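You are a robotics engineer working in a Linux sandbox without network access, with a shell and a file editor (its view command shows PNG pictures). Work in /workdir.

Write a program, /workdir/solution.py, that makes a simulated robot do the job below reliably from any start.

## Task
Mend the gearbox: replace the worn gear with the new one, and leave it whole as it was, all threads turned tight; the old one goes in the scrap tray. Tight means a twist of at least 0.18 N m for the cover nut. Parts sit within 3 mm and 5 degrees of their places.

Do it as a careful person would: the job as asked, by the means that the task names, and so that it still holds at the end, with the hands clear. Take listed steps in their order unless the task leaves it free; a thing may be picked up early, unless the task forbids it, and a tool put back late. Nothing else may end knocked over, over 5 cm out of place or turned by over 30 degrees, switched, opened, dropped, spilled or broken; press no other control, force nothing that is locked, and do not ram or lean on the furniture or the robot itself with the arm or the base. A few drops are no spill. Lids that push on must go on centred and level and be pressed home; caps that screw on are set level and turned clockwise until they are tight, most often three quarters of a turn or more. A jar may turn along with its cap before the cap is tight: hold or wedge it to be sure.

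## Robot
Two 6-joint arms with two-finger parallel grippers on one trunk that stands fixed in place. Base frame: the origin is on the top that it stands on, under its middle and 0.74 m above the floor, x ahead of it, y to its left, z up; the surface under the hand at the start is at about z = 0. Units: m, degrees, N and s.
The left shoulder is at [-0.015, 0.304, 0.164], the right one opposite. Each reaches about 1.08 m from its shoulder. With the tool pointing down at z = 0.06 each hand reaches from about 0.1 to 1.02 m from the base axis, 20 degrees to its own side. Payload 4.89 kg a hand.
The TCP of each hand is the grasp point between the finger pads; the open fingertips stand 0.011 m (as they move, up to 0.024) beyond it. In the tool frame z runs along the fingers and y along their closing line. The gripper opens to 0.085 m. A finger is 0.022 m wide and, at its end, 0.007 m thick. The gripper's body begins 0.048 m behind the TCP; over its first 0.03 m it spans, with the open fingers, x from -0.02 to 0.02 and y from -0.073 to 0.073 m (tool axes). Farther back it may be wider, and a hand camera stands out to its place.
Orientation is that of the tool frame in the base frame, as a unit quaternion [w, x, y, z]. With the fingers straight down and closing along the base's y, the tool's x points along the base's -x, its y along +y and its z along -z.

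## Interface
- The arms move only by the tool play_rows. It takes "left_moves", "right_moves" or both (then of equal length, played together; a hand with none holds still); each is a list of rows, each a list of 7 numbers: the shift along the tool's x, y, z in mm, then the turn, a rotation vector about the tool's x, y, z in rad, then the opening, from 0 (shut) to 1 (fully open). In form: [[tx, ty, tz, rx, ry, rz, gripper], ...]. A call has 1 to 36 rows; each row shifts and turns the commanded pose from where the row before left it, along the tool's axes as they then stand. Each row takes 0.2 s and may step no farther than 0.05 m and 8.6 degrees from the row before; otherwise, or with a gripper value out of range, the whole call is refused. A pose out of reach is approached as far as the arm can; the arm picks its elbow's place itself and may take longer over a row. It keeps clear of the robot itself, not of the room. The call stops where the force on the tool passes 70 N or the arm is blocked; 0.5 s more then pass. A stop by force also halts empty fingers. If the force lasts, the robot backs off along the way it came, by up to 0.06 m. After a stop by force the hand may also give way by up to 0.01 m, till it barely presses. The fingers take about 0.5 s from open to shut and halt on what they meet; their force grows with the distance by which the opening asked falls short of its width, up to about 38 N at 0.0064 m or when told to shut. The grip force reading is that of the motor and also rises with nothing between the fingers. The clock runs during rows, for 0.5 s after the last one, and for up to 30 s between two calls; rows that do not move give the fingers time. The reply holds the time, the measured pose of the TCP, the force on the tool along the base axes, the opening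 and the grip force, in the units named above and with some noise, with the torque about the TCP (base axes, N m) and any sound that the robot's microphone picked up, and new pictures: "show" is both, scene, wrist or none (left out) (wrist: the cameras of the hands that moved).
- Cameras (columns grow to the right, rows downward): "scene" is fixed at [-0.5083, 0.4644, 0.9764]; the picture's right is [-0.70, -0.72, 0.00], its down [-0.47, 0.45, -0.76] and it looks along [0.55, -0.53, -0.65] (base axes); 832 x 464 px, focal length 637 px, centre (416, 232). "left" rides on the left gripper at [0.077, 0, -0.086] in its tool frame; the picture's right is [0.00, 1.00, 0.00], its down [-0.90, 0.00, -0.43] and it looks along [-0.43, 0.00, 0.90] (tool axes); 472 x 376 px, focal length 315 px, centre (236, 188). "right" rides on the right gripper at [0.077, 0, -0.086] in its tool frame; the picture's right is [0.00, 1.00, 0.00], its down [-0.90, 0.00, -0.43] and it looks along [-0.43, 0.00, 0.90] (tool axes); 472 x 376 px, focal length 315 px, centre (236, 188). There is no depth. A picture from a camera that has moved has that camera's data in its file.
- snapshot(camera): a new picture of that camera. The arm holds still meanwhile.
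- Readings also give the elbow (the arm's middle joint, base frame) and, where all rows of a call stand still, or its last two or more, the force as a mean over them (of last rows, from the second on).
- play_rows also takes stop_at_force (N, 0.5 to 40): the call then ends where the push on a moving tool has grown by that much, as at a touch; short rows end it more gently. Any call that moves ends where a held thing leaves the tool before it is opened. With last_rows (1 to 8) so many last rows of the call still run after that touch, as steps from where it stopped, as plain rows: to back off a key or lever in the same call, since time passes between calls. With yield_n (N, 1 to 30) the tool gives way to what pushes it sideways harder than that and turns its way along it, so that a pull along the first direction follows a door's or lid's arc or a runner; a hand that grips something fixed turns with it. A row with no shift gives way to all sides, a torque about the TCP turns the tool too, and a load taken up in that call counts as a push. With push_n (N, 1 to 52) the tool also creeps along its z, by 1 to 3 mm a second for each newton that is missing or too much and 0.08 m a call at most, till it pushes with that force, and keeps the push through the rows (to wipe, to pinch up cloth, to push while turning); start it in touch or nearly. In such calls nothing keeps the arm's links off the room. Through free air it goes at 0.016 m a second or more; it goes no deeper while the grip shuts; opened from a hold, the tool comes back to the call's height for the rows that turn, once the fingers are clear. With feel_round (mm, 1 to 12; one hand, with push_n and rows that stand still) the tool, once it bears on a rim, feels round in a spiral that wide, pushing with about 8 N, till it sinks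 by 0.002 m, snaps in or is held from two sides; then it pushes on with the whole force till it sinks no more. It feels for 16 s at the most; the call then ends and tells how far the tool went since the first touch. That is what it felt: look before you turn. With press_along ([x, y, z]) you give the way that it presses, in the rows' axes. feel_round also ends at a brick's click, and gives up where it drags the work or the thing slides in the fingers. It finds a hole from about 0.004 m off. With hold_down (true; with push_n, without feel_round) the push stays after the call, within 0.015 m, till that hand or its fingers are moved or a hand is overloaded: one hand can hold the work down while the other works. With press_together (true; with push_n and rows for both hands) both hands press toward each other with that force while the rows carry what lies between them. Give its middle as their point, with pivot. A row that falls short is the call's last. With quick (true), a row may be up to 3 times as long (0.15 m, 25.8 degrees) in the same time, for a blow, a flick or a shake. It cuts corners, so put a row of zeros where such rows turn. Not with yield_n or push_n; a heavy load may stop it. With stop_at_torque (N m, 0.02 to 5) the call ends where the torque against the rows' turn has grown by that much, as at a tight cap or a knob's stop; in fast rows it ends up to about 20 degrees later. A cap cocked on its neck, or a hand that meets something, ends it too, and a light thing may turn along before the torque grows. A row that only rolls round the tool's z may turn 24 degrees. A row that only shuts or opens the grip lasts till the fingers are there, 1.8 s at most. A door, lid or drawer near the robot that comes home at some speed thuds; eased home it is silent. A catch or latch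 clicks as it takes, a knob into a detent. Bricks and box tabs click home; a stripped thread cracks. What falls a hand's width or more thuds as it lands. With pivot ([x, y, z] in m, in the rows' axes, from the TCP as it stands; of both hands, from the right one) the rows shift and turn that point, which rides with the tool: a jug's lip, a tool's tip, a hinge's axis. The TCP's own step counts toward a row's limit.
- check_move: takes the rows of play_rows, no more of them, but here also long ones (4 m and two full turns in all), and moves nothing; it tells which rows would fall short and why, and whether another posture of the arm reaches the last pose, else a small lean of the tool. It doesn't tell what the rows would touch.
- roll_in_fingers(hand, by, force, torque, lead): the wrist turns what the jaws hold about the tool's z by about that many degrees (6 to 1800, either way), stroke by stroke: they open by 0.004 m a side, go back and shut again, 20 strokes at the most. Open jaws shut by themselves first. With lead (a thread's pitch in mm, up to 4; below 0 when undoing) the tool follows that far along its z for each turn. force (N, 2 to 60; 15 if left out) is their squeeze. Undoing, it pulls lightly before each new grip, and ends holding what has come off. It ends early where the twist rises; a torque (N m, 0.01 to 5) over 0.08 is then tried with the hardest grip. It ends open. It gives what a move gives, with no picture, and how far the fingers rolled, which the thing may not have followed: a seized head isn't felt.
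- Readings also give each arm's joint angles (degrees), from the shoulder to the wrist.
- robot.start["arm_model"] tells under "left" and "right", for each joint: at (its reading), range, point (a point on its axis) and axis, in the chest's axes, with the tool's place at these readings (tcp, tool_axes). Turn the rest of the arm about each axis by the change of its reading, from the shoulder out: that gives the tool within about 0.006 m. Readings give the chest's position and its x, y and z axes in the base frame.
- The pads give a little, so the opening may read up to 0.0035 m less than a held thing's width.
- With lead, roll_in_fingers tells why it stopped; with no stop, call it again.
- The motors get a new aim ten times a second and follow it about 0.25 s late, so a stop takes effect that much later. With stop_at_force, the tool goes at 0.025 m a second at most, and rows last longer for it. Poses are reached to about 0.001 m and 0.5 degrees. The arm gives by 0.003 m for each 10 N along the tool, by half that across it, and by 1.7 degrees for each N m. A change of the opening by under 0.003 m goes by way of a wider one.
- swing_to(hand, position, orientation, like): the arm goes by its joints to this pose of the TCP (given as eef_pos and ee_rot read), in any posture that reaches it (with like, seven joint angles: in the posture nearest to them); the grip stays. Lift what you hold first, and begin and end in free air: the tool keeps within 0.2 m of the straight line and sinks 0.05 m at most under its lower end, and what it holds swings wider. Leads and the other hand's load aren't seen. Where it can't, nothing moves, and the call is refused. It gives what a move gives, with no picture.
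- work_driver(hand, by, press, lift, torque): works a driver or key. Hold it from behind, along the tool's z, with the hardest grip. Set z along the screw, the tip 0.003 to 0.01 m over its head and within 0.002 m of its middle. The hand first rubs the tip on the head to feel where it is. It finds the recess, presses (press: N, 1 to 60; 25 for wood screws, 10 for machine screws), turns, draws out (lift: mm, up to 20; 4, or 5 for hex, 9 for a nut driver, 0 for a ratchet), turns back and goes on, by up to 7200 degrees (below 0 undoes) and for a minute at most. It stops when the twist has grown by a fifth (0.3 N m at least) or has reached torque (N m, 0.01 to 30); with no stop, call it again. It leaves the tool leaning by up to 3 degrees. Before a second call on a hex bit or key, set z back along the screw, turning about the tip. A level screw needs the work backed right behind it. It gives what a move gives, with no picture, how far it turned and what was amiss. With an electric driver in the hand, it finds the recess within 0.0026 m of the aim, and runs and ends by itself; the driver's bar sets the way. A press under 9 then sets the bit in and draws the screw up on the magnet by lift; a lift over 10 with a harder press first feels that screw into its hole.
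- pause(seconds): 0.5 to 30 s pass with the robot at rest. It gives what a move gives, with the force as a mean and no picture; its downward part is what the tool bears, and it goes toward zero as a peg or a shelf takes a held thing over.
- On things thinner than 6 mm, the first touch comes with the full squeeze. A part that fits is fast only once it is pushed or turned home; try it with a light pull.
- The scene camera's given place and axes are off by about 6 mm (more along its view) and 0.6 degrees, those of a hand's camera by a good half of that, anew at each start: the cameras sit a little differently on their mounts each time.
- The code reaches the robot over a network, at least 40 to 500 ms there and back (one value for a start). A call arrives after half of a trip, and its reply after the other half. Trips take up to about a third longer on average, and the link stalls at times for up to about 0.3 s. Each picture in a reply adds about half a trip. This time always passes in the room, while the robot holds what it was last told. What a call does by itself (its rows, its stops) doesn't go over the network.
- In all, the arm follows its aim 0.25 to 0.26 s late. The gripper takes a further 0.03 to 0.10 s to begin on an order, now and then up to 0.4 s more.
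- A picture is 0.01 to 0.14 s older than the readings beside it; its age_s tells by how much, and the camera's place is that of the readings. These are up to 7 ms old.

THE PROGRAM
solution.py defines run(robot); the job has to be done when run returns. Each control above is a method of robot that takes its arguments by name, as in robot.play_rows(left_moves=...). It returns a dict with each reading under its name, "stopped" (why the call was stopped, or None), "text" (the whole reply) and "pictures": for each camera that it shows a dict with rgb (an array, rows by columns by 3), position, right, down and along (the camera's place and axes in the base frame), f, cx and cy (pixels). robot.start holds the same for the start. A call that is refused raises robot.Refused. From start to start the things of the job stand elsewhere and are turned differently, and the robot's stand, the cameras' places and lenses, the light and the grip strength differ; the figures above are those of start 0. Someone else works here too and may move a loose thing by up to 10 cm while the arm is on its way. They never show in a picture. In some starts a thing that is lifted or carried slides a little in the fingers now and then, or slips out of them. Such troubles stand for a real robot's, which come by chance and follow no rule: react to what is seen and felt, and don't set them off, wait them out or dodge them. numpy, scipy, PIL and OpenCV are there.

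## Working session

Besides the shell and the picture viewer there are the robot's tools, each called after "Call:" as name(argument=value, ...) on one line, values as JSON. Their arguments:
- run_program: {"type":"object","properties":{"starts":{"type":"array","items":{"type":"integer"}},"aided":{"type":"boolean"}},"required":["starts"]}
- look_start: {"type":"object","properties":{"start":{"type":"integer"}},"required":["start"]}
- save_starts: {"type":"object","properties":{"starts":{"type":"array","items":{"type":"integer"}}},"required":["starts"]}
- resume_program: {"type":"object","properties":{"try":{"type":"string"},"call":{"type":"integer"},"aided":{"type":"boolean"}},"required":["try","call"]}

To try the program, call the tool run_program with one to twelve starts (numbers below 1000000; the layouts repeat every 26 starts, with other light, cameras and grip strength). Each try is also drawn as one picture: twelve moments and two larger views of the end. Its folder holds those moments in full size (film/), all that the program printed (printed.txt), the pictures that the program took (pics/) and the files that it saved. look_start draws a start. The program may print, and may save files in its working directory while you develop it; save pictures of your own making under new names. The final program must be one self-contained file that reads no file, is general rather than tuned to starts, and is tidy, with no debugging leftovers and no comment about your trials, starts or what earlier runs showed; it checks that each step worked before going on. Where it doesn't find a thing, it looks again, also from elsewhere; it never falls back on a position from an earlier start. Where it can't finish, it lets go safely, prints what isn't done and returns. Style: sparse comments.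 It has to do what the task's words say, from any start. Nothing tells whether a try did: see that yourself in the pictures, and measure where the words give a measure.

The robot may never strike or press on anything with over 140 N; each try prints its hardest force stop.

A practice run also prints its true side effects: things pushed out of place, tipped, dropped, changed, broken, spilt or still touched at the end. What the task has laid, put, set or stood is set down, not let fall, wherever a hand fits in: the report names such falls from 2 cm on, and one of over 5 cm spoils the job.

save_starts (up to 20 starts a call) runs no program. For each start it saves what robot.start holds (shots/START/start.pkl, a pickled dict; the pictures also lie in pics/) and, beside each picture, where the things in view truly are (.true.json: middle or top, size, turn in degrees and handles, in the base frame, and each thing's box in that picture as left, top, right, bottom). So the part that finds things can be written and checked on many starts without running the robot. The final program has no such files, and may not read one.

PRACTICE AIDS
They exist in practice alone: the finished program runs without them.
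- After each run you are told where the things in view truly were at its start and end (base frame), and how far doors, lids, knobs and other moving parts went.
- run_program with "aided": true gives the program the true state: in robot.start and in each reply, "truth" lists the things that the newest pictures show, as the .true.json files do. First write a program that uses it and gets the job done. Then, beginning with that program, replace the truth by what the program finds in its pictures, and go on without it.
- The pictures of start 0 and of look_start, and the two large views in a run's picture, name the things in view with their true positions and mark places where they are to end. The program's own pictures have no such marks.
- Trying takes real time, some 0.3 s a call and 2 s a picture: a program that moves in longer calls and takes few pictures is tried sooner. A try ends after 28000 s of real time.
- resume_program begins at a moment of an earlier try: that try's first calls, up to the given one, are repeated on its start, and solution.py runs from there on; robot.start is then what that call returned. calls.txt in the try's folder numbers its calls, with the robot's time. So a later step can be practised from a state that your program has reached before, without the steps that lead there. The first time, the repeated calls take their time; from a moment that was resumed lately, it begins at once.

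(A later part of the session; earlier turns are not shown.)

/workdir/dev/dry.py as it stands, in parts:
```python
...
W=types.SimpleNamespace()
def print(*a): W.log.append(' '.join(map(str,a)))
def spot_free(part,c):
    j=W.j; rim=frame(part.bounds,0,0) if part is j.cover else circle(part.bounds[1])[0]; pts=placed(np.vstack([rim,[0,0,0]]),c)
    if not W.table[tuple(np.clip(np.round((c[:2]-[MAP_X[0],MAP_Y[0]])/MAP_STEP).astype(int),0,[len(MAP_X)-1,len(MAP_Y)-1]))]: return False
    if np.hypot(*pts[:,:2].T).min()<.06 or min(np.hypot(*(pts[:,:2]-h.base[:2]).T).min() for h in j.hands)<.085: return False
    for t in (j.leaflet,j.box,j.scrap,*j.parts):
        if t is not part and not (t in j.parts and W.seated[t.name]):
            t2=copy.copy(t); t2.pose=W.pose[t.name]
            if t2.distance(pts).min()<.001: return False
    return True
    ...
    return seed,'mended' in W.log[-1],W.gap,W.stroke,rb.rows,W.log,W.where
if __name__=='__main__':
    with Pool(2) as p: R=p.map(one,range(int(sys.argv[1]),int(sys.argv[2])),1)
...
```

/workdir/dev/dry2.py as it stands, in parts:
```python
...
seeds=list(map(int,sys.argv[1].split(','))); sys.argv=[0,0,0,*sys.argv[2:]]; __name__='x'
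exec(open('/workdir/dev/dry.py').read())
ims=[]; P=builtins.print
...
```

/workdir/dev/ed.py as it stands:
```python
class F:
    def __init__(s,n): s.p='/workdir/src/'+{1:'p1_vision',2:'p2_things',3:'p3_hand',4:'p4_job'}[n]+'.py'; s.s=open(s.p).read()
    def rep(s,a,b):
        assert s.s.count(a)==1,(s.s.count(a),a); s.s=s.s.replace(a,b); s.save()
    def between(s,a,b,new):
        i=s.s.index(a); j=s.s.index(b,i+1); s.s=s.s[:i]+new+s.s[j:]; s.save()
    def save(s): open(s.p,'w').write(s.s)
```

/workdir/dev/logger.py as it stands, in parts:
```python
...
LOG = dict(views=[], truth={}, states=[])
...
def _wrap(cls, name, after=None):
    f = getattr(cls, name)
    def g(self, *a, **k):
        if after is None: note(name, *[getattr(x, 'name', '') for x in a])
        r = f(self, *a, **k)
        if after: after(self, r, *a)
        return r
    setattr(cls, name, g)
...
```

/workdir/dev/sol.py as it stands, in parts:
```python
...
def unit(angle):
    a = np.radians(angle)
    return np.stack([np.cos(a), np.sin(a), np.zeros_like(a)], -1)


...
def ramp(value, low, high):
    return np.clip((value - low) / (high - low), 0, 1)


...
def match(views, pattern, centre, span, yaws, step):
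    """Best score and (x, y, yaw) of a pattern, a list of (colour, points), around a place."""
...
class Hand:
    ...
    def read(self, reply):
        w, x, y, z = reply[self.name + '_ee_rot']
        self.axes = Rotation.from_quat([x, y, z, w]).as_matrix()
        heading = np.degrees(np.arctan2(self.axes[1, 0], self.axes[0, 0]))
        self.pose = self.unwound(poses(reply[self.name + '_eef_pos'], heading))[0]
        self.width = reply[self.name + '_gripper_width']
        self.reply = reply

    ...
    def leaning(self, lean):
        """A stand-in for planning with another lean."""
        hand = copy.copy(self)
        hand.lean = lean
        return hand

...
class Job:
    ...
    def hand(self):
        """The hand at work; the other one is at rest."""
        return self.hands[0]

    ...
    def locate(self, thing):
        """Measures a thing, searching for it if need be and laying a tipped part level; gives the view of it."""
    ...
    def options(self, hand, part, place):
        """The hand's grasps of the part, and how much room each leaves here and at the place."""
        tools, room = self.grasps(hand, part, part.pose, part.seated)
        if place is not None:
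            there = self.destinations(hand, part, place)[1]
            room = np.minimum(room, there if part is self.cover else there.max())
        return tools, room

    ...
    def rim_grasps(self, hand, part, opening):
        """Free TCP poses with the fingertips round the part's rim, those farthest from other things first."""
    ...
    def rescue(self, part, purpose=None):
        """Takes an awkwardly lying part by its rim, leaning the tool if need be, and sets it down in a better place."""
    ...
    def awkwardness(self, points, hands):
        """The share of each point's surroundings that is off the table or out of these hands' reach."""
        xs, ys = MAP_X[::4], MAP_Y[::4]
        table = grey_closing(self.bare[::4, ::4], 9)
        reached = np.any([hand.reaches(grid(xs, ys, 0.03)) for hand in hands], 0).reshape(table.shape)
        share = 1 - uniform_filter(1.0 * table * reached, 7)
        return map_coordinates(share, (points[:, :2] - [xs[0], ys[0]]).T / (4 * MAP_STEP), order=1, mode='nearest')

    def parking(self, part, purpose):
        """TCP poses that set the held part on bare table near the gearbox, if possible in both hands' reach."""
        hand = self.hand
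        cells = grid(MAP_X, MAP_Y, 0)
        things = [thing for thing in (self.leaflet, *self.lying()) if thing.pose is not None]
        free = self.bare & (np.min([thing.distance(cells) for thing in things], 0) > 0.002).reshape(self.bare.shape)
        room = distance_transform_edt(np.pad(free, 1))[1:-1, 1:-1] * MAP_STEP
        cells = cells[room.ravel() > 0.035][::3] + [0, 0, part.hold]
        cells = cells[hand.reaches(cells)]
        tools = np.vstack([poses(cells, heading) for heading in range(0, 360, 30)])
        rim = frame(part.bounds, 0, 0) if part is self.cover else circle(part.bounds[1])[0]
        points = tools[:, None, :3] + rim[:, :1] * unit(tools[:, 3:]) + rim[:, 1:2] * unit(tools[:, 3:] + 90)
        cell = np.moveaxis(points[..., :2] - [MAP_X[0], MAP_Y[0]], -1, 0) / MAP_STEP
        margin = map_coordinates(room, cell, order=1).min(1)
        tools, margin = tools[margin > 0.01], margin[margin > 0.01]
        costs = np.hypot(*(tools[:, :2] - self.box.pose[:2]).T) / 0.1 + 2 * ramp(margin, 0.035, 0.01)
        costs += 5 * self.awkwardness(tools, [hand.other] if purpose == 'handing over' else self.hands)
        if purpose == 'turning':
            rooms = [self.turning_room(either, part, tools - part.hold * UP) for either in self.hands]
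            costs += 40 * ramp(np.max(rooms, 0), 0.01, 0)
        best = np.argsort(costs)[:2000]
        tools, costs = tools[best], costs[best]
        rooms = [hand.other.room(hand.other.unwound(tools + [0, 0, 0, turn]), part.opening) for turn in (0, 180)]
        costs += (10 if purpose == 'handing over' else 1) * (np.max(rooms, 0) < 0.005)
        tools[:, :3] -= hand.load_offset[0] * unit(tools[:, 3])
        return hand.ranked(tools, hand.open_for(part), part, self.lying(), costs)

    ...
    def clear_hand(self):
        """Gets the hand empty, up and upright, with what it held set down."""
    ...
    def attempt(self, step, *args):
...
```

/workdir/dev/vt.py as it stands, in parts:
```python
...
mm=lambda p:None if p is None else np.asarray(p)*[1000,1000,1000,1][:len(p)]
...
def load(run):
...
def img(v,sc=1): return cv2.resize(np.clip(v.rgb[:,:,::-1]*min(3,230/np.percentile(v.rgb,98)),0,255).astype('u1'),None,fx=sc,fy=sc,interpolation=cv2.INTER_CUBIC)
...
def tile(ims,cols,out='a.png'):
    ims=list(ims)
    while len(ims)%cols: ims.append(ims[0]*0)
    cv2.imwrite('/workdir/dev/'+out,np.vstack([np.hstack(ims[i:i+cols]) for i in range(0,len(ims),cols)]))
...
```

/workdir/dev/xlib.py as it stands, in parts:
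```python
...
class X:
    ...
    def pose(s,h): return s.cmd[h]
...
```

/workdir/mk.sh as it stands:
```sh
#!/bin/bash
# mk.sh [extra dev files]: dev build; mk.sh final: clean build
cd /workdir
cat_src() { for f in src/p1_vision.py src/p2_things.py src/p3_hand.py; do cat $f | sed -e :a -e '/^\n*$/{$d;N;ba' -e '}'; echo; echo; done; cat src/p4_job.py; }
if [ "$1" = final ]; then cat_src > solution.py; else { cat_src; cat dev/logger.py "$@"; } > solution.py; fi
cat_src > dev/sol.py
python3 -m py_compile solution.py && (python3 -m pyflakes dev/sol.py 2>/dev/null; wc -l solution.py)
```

```bash
cd /workdir; ls runs/037_start232; grep -v '^    teeth\|^    match\|^    outline' runs/037_start232/trace.txt | head -30 | cut -c1-170; python3 - <<'E'
exec(open('/workdir/dev/vt.py').read())
d,V=load('037_start232')
for v in V[:8]:
    print(v.n,mm(v.e['tool']),[(t['name'][:5],t['centre']) for t in v.e['truth'] if 'gear' in t['name'].split()])
tile([img(v,1) for v in V[:12]],4)
E
```

```text
calls.txt
film
film.png
log.pkl
pics
printed.txt
solution.py
trace.txt
== STEP put_on idler after call 230 clock 0
locate gearbox
   #232 466s r r4 show=wrist [234.1  26.6 140.7] az-172.0 t0.2 F [0.1, -0.1, 0.8] T 0.02 w85.1 
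  > measure gearbox True [185.6  29.6   0.  278.6] err [-0.2  0.3] -0.4
approach idler gearbox
   #234 469s r r7 show=wrist [160.3  60.6 379.5] az-162.3 t0.0 F [-0.2, 0.6, 0.1] T 0.0 w0.0 
  > spot leaflet True [140. -76.   0.  18.] err [ 2.5 -6.3] 1.0
locate idler
   #236 474s r r8 show=wrist [122.5  41.9 101.4] az-164.9 t0.2 F [0.3, -0.2, -0.3] T 0.03 w85.2 
  > measure idler False [67. 27.  0.  0.]
   #238 485s r r11 show=wrist [ 95.3 -23.2  99.6] az119.9 t0.0 F [-0.6, 0.8, -1.1] T -0.01 w85.2 
  > measure idler False [67. 27.  0.  0.]
  > spot idler False [67. 27.  0.  0.]
survey 
   #240 495s r r12 show=wrist [159.7  60.2 379.7] az90.0 t0.1 F [-0.2, 0.0, -0.3] T -0.03 w0.2 
   #242 498s r r13 show=wrist [159.2  61.2 380.4] az179.9 t0.3 F [-0.7, 0.3, 0.4] T -0.02 w0.2 
   #244 502s r r13 show=wrist [160.7  60.1 380.5] az-89.8 t0.2 F [0.0, -0.4, -0.2] T -0.02 w0.2 
   #246 506s r r13 show=wrist [159.7  60.2 379.9] az-0.1 t0.2 F [-0.5, 0.1, -0.4] T 0.01 w0.2 
  > spot leaflet True [140. -76.   0.  18.] err [ 2.5 -6.3] 1.0
  > spot idler False [67. 27.  0.  0.] err [27. 39.] -30.0
use left
   #248 518s r r24  [270.3  -0.  419.4] az-179.9 t0.2 F [-0.5, 0.6, -0.2] T 0.01 w85.2 
   #249 521s r r13  [ -11.6 -159.8  704.5] az-179.9 t0.4 F [0.9, 0.5, -0.5] T -0.01 w85.2 
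survey 
   #250 524s l r13  [269.7  -3.5 422. ] az179.5 t0.3 F [-0.3, 0.6, -0.2] T 0.01 w85.3 
   #252 528s l r13 show=wrist [258.4   0.4 378.9] az-90.0 t0.3 F [-0.2, -0.2, 0.8] T -0.02 w0.0 
   #254 532s l r13 show=wrist [260.    0.4 379.8] az-179.8 t0.3 F [0.6, 0.0, 0.6] T 0.0 w0.0 
   #256 536s l r13 show=wrist [259.8   0.4 379.7] az89.7 t0.1 F [0.1, 0.7, -0.2] T -0.03 w0.0 
   #258 539s l r13 show=wrist [259.8   0.3 379.5] az0.2 t0.2 F [-0.2, -0.9, 0.4] T -0.01 w0.0 
  > spot leaflet True [134. -70.   0.  18.] err [-3.5 -0.3] 1.0
232 [234.1  26.6 140.7 188. ] [('new g', [0.097, 0.059, 0.009])]
234 [160.3  60.6 379.5 197.7] [('new g', [0.097, 0.059, 0.009]), ('worn ', [0.138, -0.153, 0.013])]
236 [122.5  41.9 101.4 195.1] [('new g', [0.097, 0.059, 0.009])]
238 [ 95.3 -23.2  99.6 119.9] [('new g', [0.097, 0.059, 0.009]), ('worn ', [0.138, -0.153, 0.013])]
240 [159.7  60.2 379.7  90. ] [('new g', [0.097, 0.059, 0.009]), ('idler', [0.04, -0.012, 0.007]), ('worn ', [0.138, -0.153, 0.013])]
242 [159.2  61.2 380.4 179.9] [('new g', [0.097, 0.059, 0.009]), ('worn ', [0.138, -0.153, 0.013])]
244 [160.7  60.1 380.5 270.2] [('new g', [0.097, 0.059, 0.009]), ('idler', [0.04, -0.012, 0.007])]
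246 [159.7  60.2 379.9 359.9] [('new g', [0.097, 0.059, 0.009]), ('idler', [0.04, -0.012, 0.007]), ('worn ', [0.138, -0.153, 0.013])]
```

View /workdir/dev/a.png

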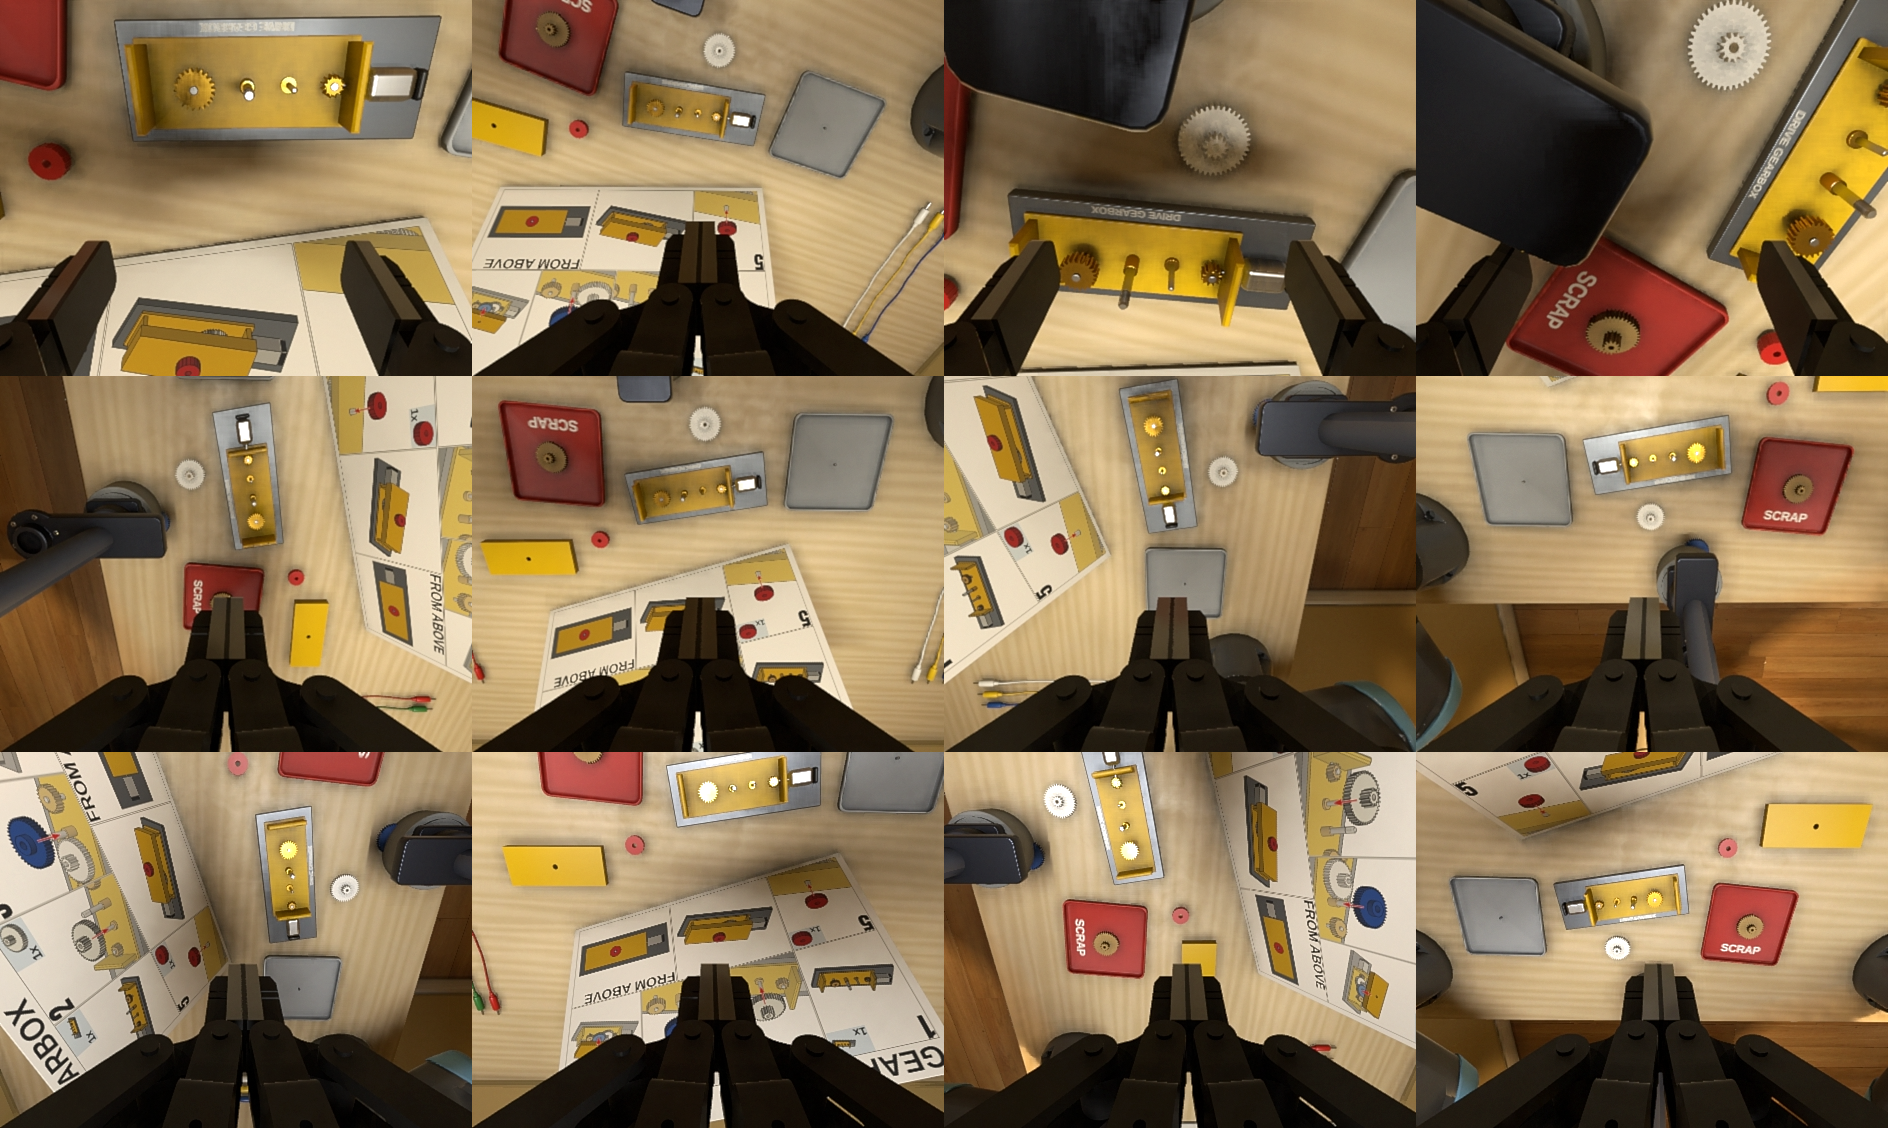

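```bash
cd /workdir; cat > dev/t54.py <<'E'
import glob,pickle,re,numpy as np,os
TN={'cover nut':'cover nut','gearbox cover':'cover','idler gear':'idler','new gear':'new gear','worn gear':'worn gear'}
for f in sorted(glob.glob('/workdir/runs/0*/log.pkl')):
    r=os.path.dirname(f)
    if int(os.path.basename(r)[:3])<12 or not os.path.exists(r+'/trace.txt'): continue
    try: d=pickle.load(open(f,'rb'))
    except Exception: continue
    if 'views' not in d: continue
    n=0; lifts=[]
    for l in open(r+'/trace.txt'):
        m=re.match(r'\s+#(\d+)',l)
        if m: n=int(m[1])
        if l.startswith(('lift','rescue','pinch')): lifts.append((n,l))
    last={}
    for v in d['views']:
        for t in v['truth'] or []:
            if t['name'] in TN and t['centre'][2]<.015:
                c=np.array(t['centre']); p=last.get(t['name']); last[t['name']]=(v['n'],c)
                if p and np.linalg.norm(c-p[1])>.012 and not any(p[0]<=a<=v['n'] and l.split(None,1)[1].startswith(TN[t['name']]) for a,l in lifts):
                    print(os.path.basename(r),t['name'],p[1][:2],c[:2],'%.0f'%(1e3*np.linalg.norm(c-p[1])))
E
python3 dev/t54.py
```

```text
016_start46 idler gear [0.124 0.031] [0.058 0.056] 71
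017_start46 gearbox cover [0.308 0.239] [0.328 0.32 ] 83
018_start54 idler gear [ 0.261 -0.041] [0.255 0.014] 55
019_start58 idler gear [0.071 0.108] [0.015 0.114] 56
020_start80 idler gear [ 0.084 -0.075] [ 0.032 -0.138] 82
021_start58 idler gear [0.123 0.129] [0.065 0.127] 58
021_start80 idler gear [ 0.25  -0.049] [ 0.278 -0.065] 32
021_start82 gearbox cover [ 0.296 -0.209] [ 0.328 -0.141] 75
021_start94 gearbox cover [ 0.059 -0.189] [ 0.092 -0.135] 63
022_start99 gearbox cover [ 0.215 -0.285] [ 0.232 -0.239] 49
023_start102 cover nut [ 0.26  -0.101] [ 0.296 -0.144] 56
023_start111 gearbox cover [0.195 0.197] [0.223 0.241] 52
023_start112 idler gear [ 0.277 -0.026] [ 0.318 -0.067] 58
027_start220 idler gear [ 0.274 -0.01 ] [0.321 0.049] 75
028_start223 new gear [0.246 0.129] [0.195 0.07 ] 78
031_start0 cover nut [ 0.249 -0.066] [ 0.217 -0.04 ] 41
032_start8 cover nut [ 0.269 -0.099] [ 0.278 -0.107] 12
035_start230 new gear [0.259 0.223] [0.219 0.214] 41
035_start231 idler gear [ 0.11 -0.05] [ 0.077 -0.114] 72
035_start232 idler gear [ 0.099 -0.025] [0.067 0.027] 61
035_start233 idler gear [0.28  0.006] [ 0.329 -0.021] 56
```

```bash
cd /workdir; cat > dev/dry3.py <<'E'
"""Share of shifted places from which a parked part cannot be got back: dry3.py FIRST LAST"""
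import sys
src=open('/workdir/dev/dry.py').read().split("if __name__")[0].replace("if np.hypot(*pts[:,:2].T).min()<.06 or min","if min")
sys.argv[3:5]=['0','0']
exec(src)
_g2=Job.grasp
def grasp(j,part):
    if not part.seated:
        home,rng=part.pose.copy(),np.random.default_rng(1); n=[0,0,0]
        for k in range(150):
            p=np.r_[home[:2]+rng.uniform(.04,.09)*unit(rng.uniform(0,360))[:2],0,home[3]]
            if not spot_free(part,p): continue
            part.pose=p
            if max(j.options(h,part,None)[1].max() for h in j.hands)>0: n[0]+=1
            elif np.hypot(*p[:2])>.058 and any(j.rim_grasps(h.leaning(l),part,part.rim+.02) for l in (0,18,35) for h in j.hands): n[1]+=1
            else: n[2]+=1
            if sum(n)>=40: break
        part.pose=home; W.log.append((part.name,home,np.array(n)/max(sum(n),1)))
    _g2(j,part)
Job.grasp=grasp
if __name__=='__main__':
    with Pool(2) as p: R=p.map(one,range(int(sys.argv[1]),int(sys.argv[2])),1)
    P=builtins.print; A={}
    for r in R:
        E=[l for l in r[5] if isinstance(l,tuple)]
        for e in E: A.setdefault(e[0],[]).append(e[2])
        P(r[0]%26,r[1],r[4],' '.join('%s(%.0f,%.0f) %.0f/%.0f'%(e[0][:7].replace(' ',''),*e[1][:2]*1e3,*e[2][1:]*100) for e in E))
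    for k,v in A.items(): P(k,len(v),np.mean(v,0)*100)
    P('rows',np.mean([r[4] for r in R]))
E
./mk.sh; export OMP_NUM_THREADS=1; nproc; time python3 dev/dry3.py 0 26
```

```text
1553 solution.py
1
0 True 923 newgea(164,144) 0/0 newgea(214,65) 0/0 idler(230,-5) 0/0 cover(275,-185) 5/0 covern(250,-71) 0/0
1 True 965 newgea(234,166) 0/0 idler(220,-5) 0/0 cover(220,-255) 0/0 covern(225,70) 0/0
2 True 990 newgea(57,234) 12/5 idler(251,-55) 0/0 cover(271,-310) 0/0 covern(246,-115) 5/0
3 True 994 newgea(182,151) 0/0 idler(105,-30) 8/20 cover(300,149) 0/0 covern(285,31) 12/0
4 True 929 newgea(237,181) 0/0 idler(260,105) 0/0 cover(300,-211) 0/0 covern(280,35) 8/0
5 True 834 newgea(283,96) 0/0 idler(255,-9) 0/0 cover(25,-185) 62/0 covern(220,-80) 5/0
6 True 913 newgea(29,-159) 38/0 idler(80,-84) 35/10 cover(191,-270) 5/0 covern(175,-150) 0/0
7 True 876 newgea(16,-241) 28/12 idler(220,15) 0/0 cover(190,200) 0/0 covern(200,74) 2/0
8 True 1014 newgea(189,222) 0/0 idler(264,-105) 0/0 cover(295,-216) 0/0 covern(259,-50) 5/0
9 True 872 newgea(96,-6) 10/42 idler(114,-94) 18/0 cover(340,300) 5/0 covern(195,-160) 0/0
10 True 1126 newgea(52,163) 20/0 newgea(274,-86) 0/0 idler(295,-221) 0/0 cover(75,-210) 18/0 covern(240,-44) 5/0
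11 True 964 newgea(101,185) 0/0 idler(110,24) 10/8 cover(275,180) 5/0 covern(270,-74) 8/0
12 True 979 newgea(149,207) 0/0 idler(280,99) 0/0 cover(75,100) 52/2 covern(261,-55) 2/0
13 True 830 newgea(82,-273) 15/5 idler(221,-0) 0/0 cover(210,185) 12/0 covern(216,65) 5/0
14 True 1022 wornge(255,104) 0/0 newgea(240,171) 0/0 idler(235,0) 0/0 cover(290,-215) 0/0 covern(220,71) 8/0
15 True 944 wornge(190,-40) 0/0 newgea(246,129) 0/0 idler(265,44) 0/0 cover(259,-80) 2/12 covern(200,25) 2/0
16 True 927 newgea(32,171) 30/0 idler(285,130) 0/0 cover(86,-119) 70/0 covern(130,-10) 8/5
17 True 881 newgea(232,-129) 0/0 idler(231,-60) 0/0 cover(236,-215) 0/0 covern(210,-6) 2/0
18 True 1016 newgea(79,-49) 15/45 idler(105,-130) 22/0 cover(301,80) 10/5 covern(285,-39) 8/0
19 True 1018 newgea(246,148) 0/0 idler(86,-55) 18/35 cover(260,289) 0/0 covern(105,26) 15/10
20 True 1029 newgea(90,208) 5/0 idler(140,40) 0/0 cover(314,246) 0/0 covern(134,-19) 8/5
21 True 956 newgea(142,221) 5/0 idler(105,-85) 28/8 cover(215,-300) 25/5 covern(200,-170) 0/0
22 True 1202 wornge(239,-4) 0/0 newgea(259,223) 0/0 idler(210,160) 0/0 cover(304,-241) 0/0 cover(305,-220) 5/0 covern(239,90) 12/0
23 True 978 newgea(183,171) 0/0 idler(270,-149) 0/0 cover(345,310) 8/0 covern(140,-4) 10/2
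24 True 938 newgea(181,260) 10/0 idler(271,-85) 0/0 cover(279,-210) 0/0 covern(104,-26) 22/32
25 True 945 newgea(294,113) 0/0 idler(275,-15) 0/0 cover(334,-284) 0/0 covern(255,-80) 8/0
new gear 28 [89.4  6.7  3.9]
idler 26 [91.6  5.3  3.1]
cover 27 [88.5 10.6  0.9]
cover nut 26 [91.7  6.2  2.1]
worn gear 3 [100.   0.   0.]
rows 964.0384615384615
real	3m11.743s
user	6m2.732s
sys	0m7.428s
```

```bash
cd /workdir; python3 - <<'E'
exec(open('dev/ed.py').read())
f=F(4)
f.rep('''        costs += 5 * self.awkwardness(tools, [hand.other] if purpose == 'handing over' else self.hands)
''','''        costs += 8 * self.awkwardness(tools, [hand.other] if purpose == 'handing over' else self.hands)
        costs += 8 * ramp(np.hypot(*tools[:, :2].T), 0.2, 0.09)
''')
f.rep('''"""TCP poses that set the held part on bare table near the gearbox, if possible in both hands' reach."""''',
'''"""TCP poses that set the held part on bare table: near the gearbox, off the mast, in both hands' reach."""''')
E
./mk.sh; export OMP_NUM_THREADS=1; time python3 dev/dry3.py 0 26
```

```text
1554 solution.py
0 True 923 newgea(164,144) 0/0 newgea(214,65) 0/0 idler(230,-5) 0/0 cover(275,-185) 5/0 covern(250,-71) 0/0
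1 True 968 newgea(234,166) 0/0 idler(215,-10) 0/0 cover(225,-255) 0/0 covern(220,55) 2/0
2 True 992 newgea(57,234) 12/5 idler(246,-55) 0/0 cover(271,-310) 0/0 covern(246,-115) 5/0
3 True 984 newgea(182,151) 0/0 idler(275,125) 0/0 cover(310,239) 0/0 covern(280,56) 0/0
4 True 927 newgea(237,181) 0/0 idler(260,105) 0/0 cover(300,-226) 0/0 covern(280,20) 5/0
5 True 811 newgea(283,96) 0/0 idler(180,-114) 0/0 cover(265,-29) 19/0 covern(220,-80) 5/0
6 True 925 newgea(29,-159) 38/0 idler(220,-134) 0/0 cover(196,-260) 5/0 covern(175,-150) 0/0
7 True 874 newgea(16,-241) 28/12 idler(210,20) 0/0 cover(190,200) 0/0 covern(200,74) 2/0
8 True 1014 newgea(189,222) 0/0 idler(264,-105) 0/0 cover(295,-216) 0/0 covern(259,-50) 5/0
9 True 892 newgea(96,-6) 5/30 idler(199,-229) 0/0 cover(340,300) 5/0 covern(195,-160) 0/0
10 True 1126 newgea(52,163) 20/0 newgea(274,-86) 0/0 idler(295,-221) 0/0 cover(75,-210) 18/0 covern(240,-44) 5/0
11 True 970 newgea(101,185) 0/0 idler(295,-146) 0/0 cover(275,180) 5/0 covern(270,-74) 8/0
12 True 985 newgea(149,207) 0/0 idler(280,99) 0/0 cover(55,195) 10/0 covern(261,-55) 2/0
13 True 834 newgea(82,-273) 15/5 idler(216,0) 0/0 cover(210,200) 5/0 covern(216,65) 5/0
14 True 1021 wornge(255,104) 0/0 newgea(240,171) 0/0 idler(225,-5) 0/0 cover(290,-215) 0/0 covern(220,71) 8/0
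15 True 914 wornge(190,-55) 0/0 newgea(246,130) 0/0 idler(260,45) 0/0 cover(261,-80) 2/15 covern(199,25) 2/0
16 True 944 newgea(32,171) 30/0 idler(70,-210) 12/0 cover(310,246) 0/0 covern(280,125) 0/0
17 True 881 newgea(232,-129) 0/0 idler(231,-60) 0/0 cover(236,-215) 0/0 covern(210,-6) 2/0
18 True 1020 newgea(79,-49) 12/30 idler(285,-100) 0/0 cover(301,100) 8/2 covern(280,-44) 2/0
19 True 1062 newgea(246,148) 0/0 idler(256,-75) 0/0 cover(260,289) 0/0 covern(250,-134) 8/0
20 True 1066 newgea(90,208) 5/0 idler(280,115) 0/0 cover(344,311) 8/0 covern(290,221) 0/0
21 True 950 newgea(142,221) 5/0 idler(225,95) 0/0 cover(210,-285) 12/8 covern(200,-170) 0/0
22 True 1225 wornge(239,-4) 0/0 newgea(259,223) 0/0 idler(210,160) 0/0 cover(304,-241) 0/0 cover(340,-230) 5/0 covern(239,91) 12/0
23 True 975 newgea(183,171) 0/0 idler(270,135) 0/0 cover(340,300) 8/0 covern(265,-134) 2/0
24 True 938 newgea(181,260) 10/0 idler(271,-60) 0/0 cover(294,-225) 0/0 covern(259,-110) 2/0
25 True 945 newgea(294,113) 0/0 idler(275,-15) 0/0 cover(334,-284) 0/0 covern(255,-80) 8/0
new gear 28 [90.6  6.4  2.9]
idler 26 [99.5  0.5  0. ]
cover 27 [94.9  4.2  0.9]
cover nut 26 [96.4  3.6  0. ]
worn gear 3 [100.   0.   0.]
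rows 967.9230769230769
real	2m5.510s
user	3m59.310s
sys	0m4.425s
```

```bash
cd /workdir; cat > dev/m8.py <<'E'
# leaning rescues
_rg = Job.rim_grasps; WANT = [0]
Job.rim_grasps = lambda j, h, p, o: _rg(j, h, p, o) if h.lean >= WANT[0] else []
_wrap(Job, 'pinch', lambda j, r, part: print('pinched', part.name, j.hand.lean, 'w%.1f' % (j.hand.width * 1000)))
def main(job):
    job.attempt(job.get_ready); job.attempt(job.check_cameras)
    for part in (job.new, job.nut, job.cover, job.idler):
        if part.seated: job.attempt(job.take_off, part)
        for lean in (18, 35):
            WANT[0] = lean
            try:
                job.locate(part); job.rescue(part); job.locate(part)
                print('  tilt', LOG['truth'][TN.get(part.name, part.name)]['tilt'], mm(part.pose))
            except Trouble as t:
                print('FAILED', part.name, lean, t); job.clear_hand()
            WANT[0] = 0
E
./mk.sh dev/m8.py
```

```text
1570 solution.py
```

Call:
run_program(starts=[9,18,232], aided=true)

```text
start 9: the program ran to its end; ended at 734 s after 340 calls; force stops 0; side effects: none; picture: runs/038_start9/film.png
truly, at the start (base frame, m): gearbox housing middle [0.201, -0.009, 0.029], turned -79.0 degrees; new gear middle [0.096, -0.006, 0.009], turned -23.0 degrees; gearbox cover middle [0.205, -0.027, 0.04], turned -79.0 degrees; cover nut middle [0.205, -0.027, 0.054], turned -79.0 degrees; scrap tray top [0.07, -0.212, 0.004], turned -108.0 degrees; red jack plug middle [0.488, -0.431, 0.006], turned -90.0 degrees; green jack plug middle [0.488, -0.459, 0.006], turned -90.0 degrees; gearbox leaflet middle [0.406, -0.046, 0.133], turned -96.0 degrees; red patch lead middle [0.335, -0.43, 0.003]; green patch lead middle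 [0.335, -0.46, 0.003]; white jack plug middle [0.488, 0.411, 0.006], turned -90.0 degrees; yellow jack plug middle [0.488, 0.441, 0.006], turned -90.0 degrees
truly, at the end (base frame, m): gearbox housing middle [0.201, -0.008, 0.029], turned -80.0 degrees; new gear middle [0.195, 0.155, 0.009], turned -22.0 degrees; idler gear middle [0.209, -0.225, 0.007], turned -60.0 degrees; gearbox cover middle [0.221, 0.281, 0.008], turned 119.0 degrees; cover nut middle [0.214, -0.147, 0.007], turned -7.0 degrees; worn gear middle [0.199, 0.0, 0.028], turned -80.0 degrees; scrap tray top [0.07, -0.212, 0.004], turned -108.0 degrees; scrap tray middle [0.07, -0.212, 0.006], turned -108.0 degrees; gearbox leaflet middle [0.406, -0.046, 0.133], turned -96.0 degrees; red patch lead middle [0.335, -0.43, 0.003]; red jack plug middle [0.182, -0.431, 0.006], turned -90.0 degrees; green patch lead middle [0.335, -0.46, 0.003]; green jack plug middle [0.182, -0.459, 0.006], turned -90.0 degrees; red jack plug middle [0.488, -0.431, 0.006], turned -90.0 degrees; green jack plug middle [0.488, -0.459, 0.006], turned -90.0 degrees
pinched new gear 18 w39.2
  tilt 0 [229.8 146.6   0.    0. ]
pinched new gear 35 w39.3
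  tilt 0 [194.1 154.8   0.    0. ]
pinched cover nut 18 w23.5
  tilt 0 [ 201.9 -154.3    0.   270. ]
pinched cover nut 35 w23.7
  tilt 0 [ 213.8 -147.1    0.   240.1]
pinched cover 18 w56.2
  tilt 0 [267.6 280.1   0.  179.9]
pinched cover 35 w56.0
  tilt 0 [221.1 280.9   0.  119.6]
pinched idler 18 w39.6
  tilt 0 [ 198.6 -224.6    0.     0. ]
pinched idler 35 w40.1
  tilt 0 [ 208.7 -224.8    0.     0. ]
clock 733.6 calls 340 cpu 46

start 18: the program ran to its end; ended at 668 s after 354 calls; force stops 0; side effects: none; picture: runs/038_start18/film.png
truly, at the start (base frame, m): gearbox housing middle [0.195, -0.067, 0.029], turned -83.0 degrees; new gear middle [0.079, -0.049, 0.009], turned 76.0 degrees; gearbox cover middle [0.197, -0.085, 0.04], turned -83.0 degrees; cover nut middle [0.197, -0.085, 0.054], turned -83.0 degrees; scrap tray top [0.153, -0.259, 0.004], turned -99.0 degrees; gearbox leaflet middle [0.461, -0.086, 0.133], turned -95.0 degrees; green patch lead middle [0.385, -0.51, 0.003]; red patch lead middle [0.385, -0.48, 0.003]; green jack plug middle [0.538, -0.509, 0.006], turned -90.0 degrees; red jack plug middle [0.538, -0.481, 0.006], turned -90.0 degrees; spares tray middle [0.166, 0.15, 0.006], turned -84.0 degrees
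truly, at the end (base frame, m): gearbox housing middle [0.195, -0.066, 0.029], turned -83.0 degrees; new gear middle [0.279, 0.028, 0.009], turned 151.0 degrees; idler gear middle [0.029, -0.206, 0.007], turned -150.0 degrees; gearbox cover middle [0.299, 0.171, 0.008], turned -90.0 degrees; worn gear middle [0.194, -0.058, 0.028], turned -83.0 degrees; scrap tray top [0.153, -0.259, 0.004], turned -99.0 degrees; scrap tray middle [0.153, -0.259, 0.006], turned -99.0 degrees; red jack plug middle [0.232, -0.481, 0.006], turned -90.0 degrees; green jack plug middle [0.232, -0.509, 0.006], turned -90.0 degrees; spares tray middle [0.166, 0.15, 0.006], turned -84.0 degrees; gearbox leaflet middle [0.461, -0.086, 0.133], turned -95.0 degrees; red patch lead middle [0.385, -0.48, 0.003]; green patch lead middle [0.385, -0.51, 0.003]
pinched new gear 18 w38.5
  tilt 0 [274.5  -2.1   0.    0. ]
pinched new gear 35 w39.4
  tilt 0 [278.6  27.6   0.    0. ]
pinched cover nut 18 w23.8
  tilt 0 [276.4 -56.8   0.  210.1]
pinched cover nut 35 w25.2
  tilt 0 [270.2 -46.9   0.  240.2]
pinched cover 18 w56.1
  tilt 0 [299.5 185.1   0.  269.9]
pinched cover 35 w56.0
  tilt 0 [299.4 171.2   0.  269.6]
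pinched idler 18 w37.9
  tilt 0 [ 280.1 -113.6    0.     0. ]
pinched idler 35 w39.5
  tilt 0 [  28.4 -206.2    0.     0. ]
clock 667.7 calls 354 cpu 43

start 232: the program ran to its end; ended at 692 s after 340 calls; force stops 0; side effects: none; picture: runs/038_start232/film.png
truly, at the start (base frame, m): gearbox housing middle [0.183, 0.049, 0.029], turned -82.0 degrees; new gear middle [0.182, 0.26, 0.013], turned -7.0 degrees; gearbox cover middle [0.185, 0.031, 0.04], turned -82.0 degrees; cover nut middle [0.185, 0.031, 0.054], turned -82.0 degrees; scrap tray top [0.138, -0.149, 0.004], turned -95.0 degrees; white jack plug middle [0.538, 0.461, 0.006], turned -90.0 degrees; gearbox leaflet middle [0.421, 0.017, 0.133], turned -73.0 degrees; yellow jack plug middle [0.538, 0.491, 0.006], turned -90.0 degrees; white patch lead middle [0.385, 0.46, 0.003]; blue jack plug middle [0.538, 0.521, 0.006], turned -90.0 degrees; yellow patch lead middle [0.385, 0.49, 0.003]; blue patch lead middle [0.385, 0.52, 0.003]; white jack plug middle [0.232, 0.461, 0.006], turned -90.0 degrees; yellow jack plug middle [0.232, 0.491, 0.006], turned -90.0 degrees; blue jack plug middle [0.232, 0.521, 0.006], turned -90.0 degrees
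truly, at the end (base frame, m): gearbox housing middle [0.183, 0.048, 0.029], turned -82.0 degrees; new gear middle [0.27, -0.142, 0.009], turned -39.0 degrees; idler gear middle [0.248, -0.069, 0.007], turned -90.0 degrees; gearbox cover middle [0.253, -0.29, 0.008], turned 179.0 degrees; cover nut middle [0.249, -0.205, 0.007], turned -52.0 degrees; worn gear middle [0.182, 0.056, 0.028], turned -82.0 degrees; scrap tray top [0.138, -0.149, 0.004], turned -95.0 degrees; gearbox leaflet middle [0.421, 0.017, 0.133], turned -73.0 degrees; scrap tray middle [0.138, -0.149, 0.006], turned -95.0 degrees; spares tray middle [0.15, 0.24, 0.006], turned -91.0 degrees
pinched new gear 18 w11.1
  tilt 0 [ 258.2 -131.5    0.     0. ]
pinched new gear 35 w38.8
  tilt 0 [ 269.9 -142.     0.     0. ]
pinched cover nut 18 w23.8
  tilt 0 [256.8 -82.8   0.  119.9]
pinched cover nut 35 w23.8
  tilt 0 [ 248.7 -204.8    0.   150.5]
pinched cover 18 w56.0
  tilt 0 [ 255.3 -290.2    0.   179.9]
pinched cover 35 w56.1
  tilt 0 [ 252.7 -290.5    0.   179.3]
pinched idler 18 w39.5
  tilt 0 [255.5 -74.    0.    0. ]
pinched idler 35 w40.0
  tilt 0 [248.2 -68.7   0.    0. ]
clock 691.7 calls 340 cpu 43
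```

```bash
cd /workdir; rm -rf dev/src_039; cp -r src dev/src_039; ./mk.sh final; awk 'length>120{print FILENAME": "FNR": "length}' solution.py; grep -n -i 'truth\|pickle\|open(\|debug\|TODO' solution.py; grep -n '#' solution.py | cut -c1-150; ls runs | tail -3
```

```text
1459 solution.py
99:# ---------------------------------------------------------------- pictures
295:# ---------------------------------------------------------------- things
515:# ---------------------------------------------------------------- arms
536:        # A wall may be close by: the arm keeps within its shoulder's width, or that at which it began.
548:    # The arm's bulk
616:        # The leaflet's place is rough, so a gap to it counts for less.
668:                # A load is turned over the table rather than over the gearbox.
684:    # Moves
860:# ---------------------------------------------------------------- the job
899:    # Looking
1020:    # Handling
1099:        # Leaning fingertips grip with their lower corners.
1291:    # Steps
038_start18
038_start232
038_start9
```

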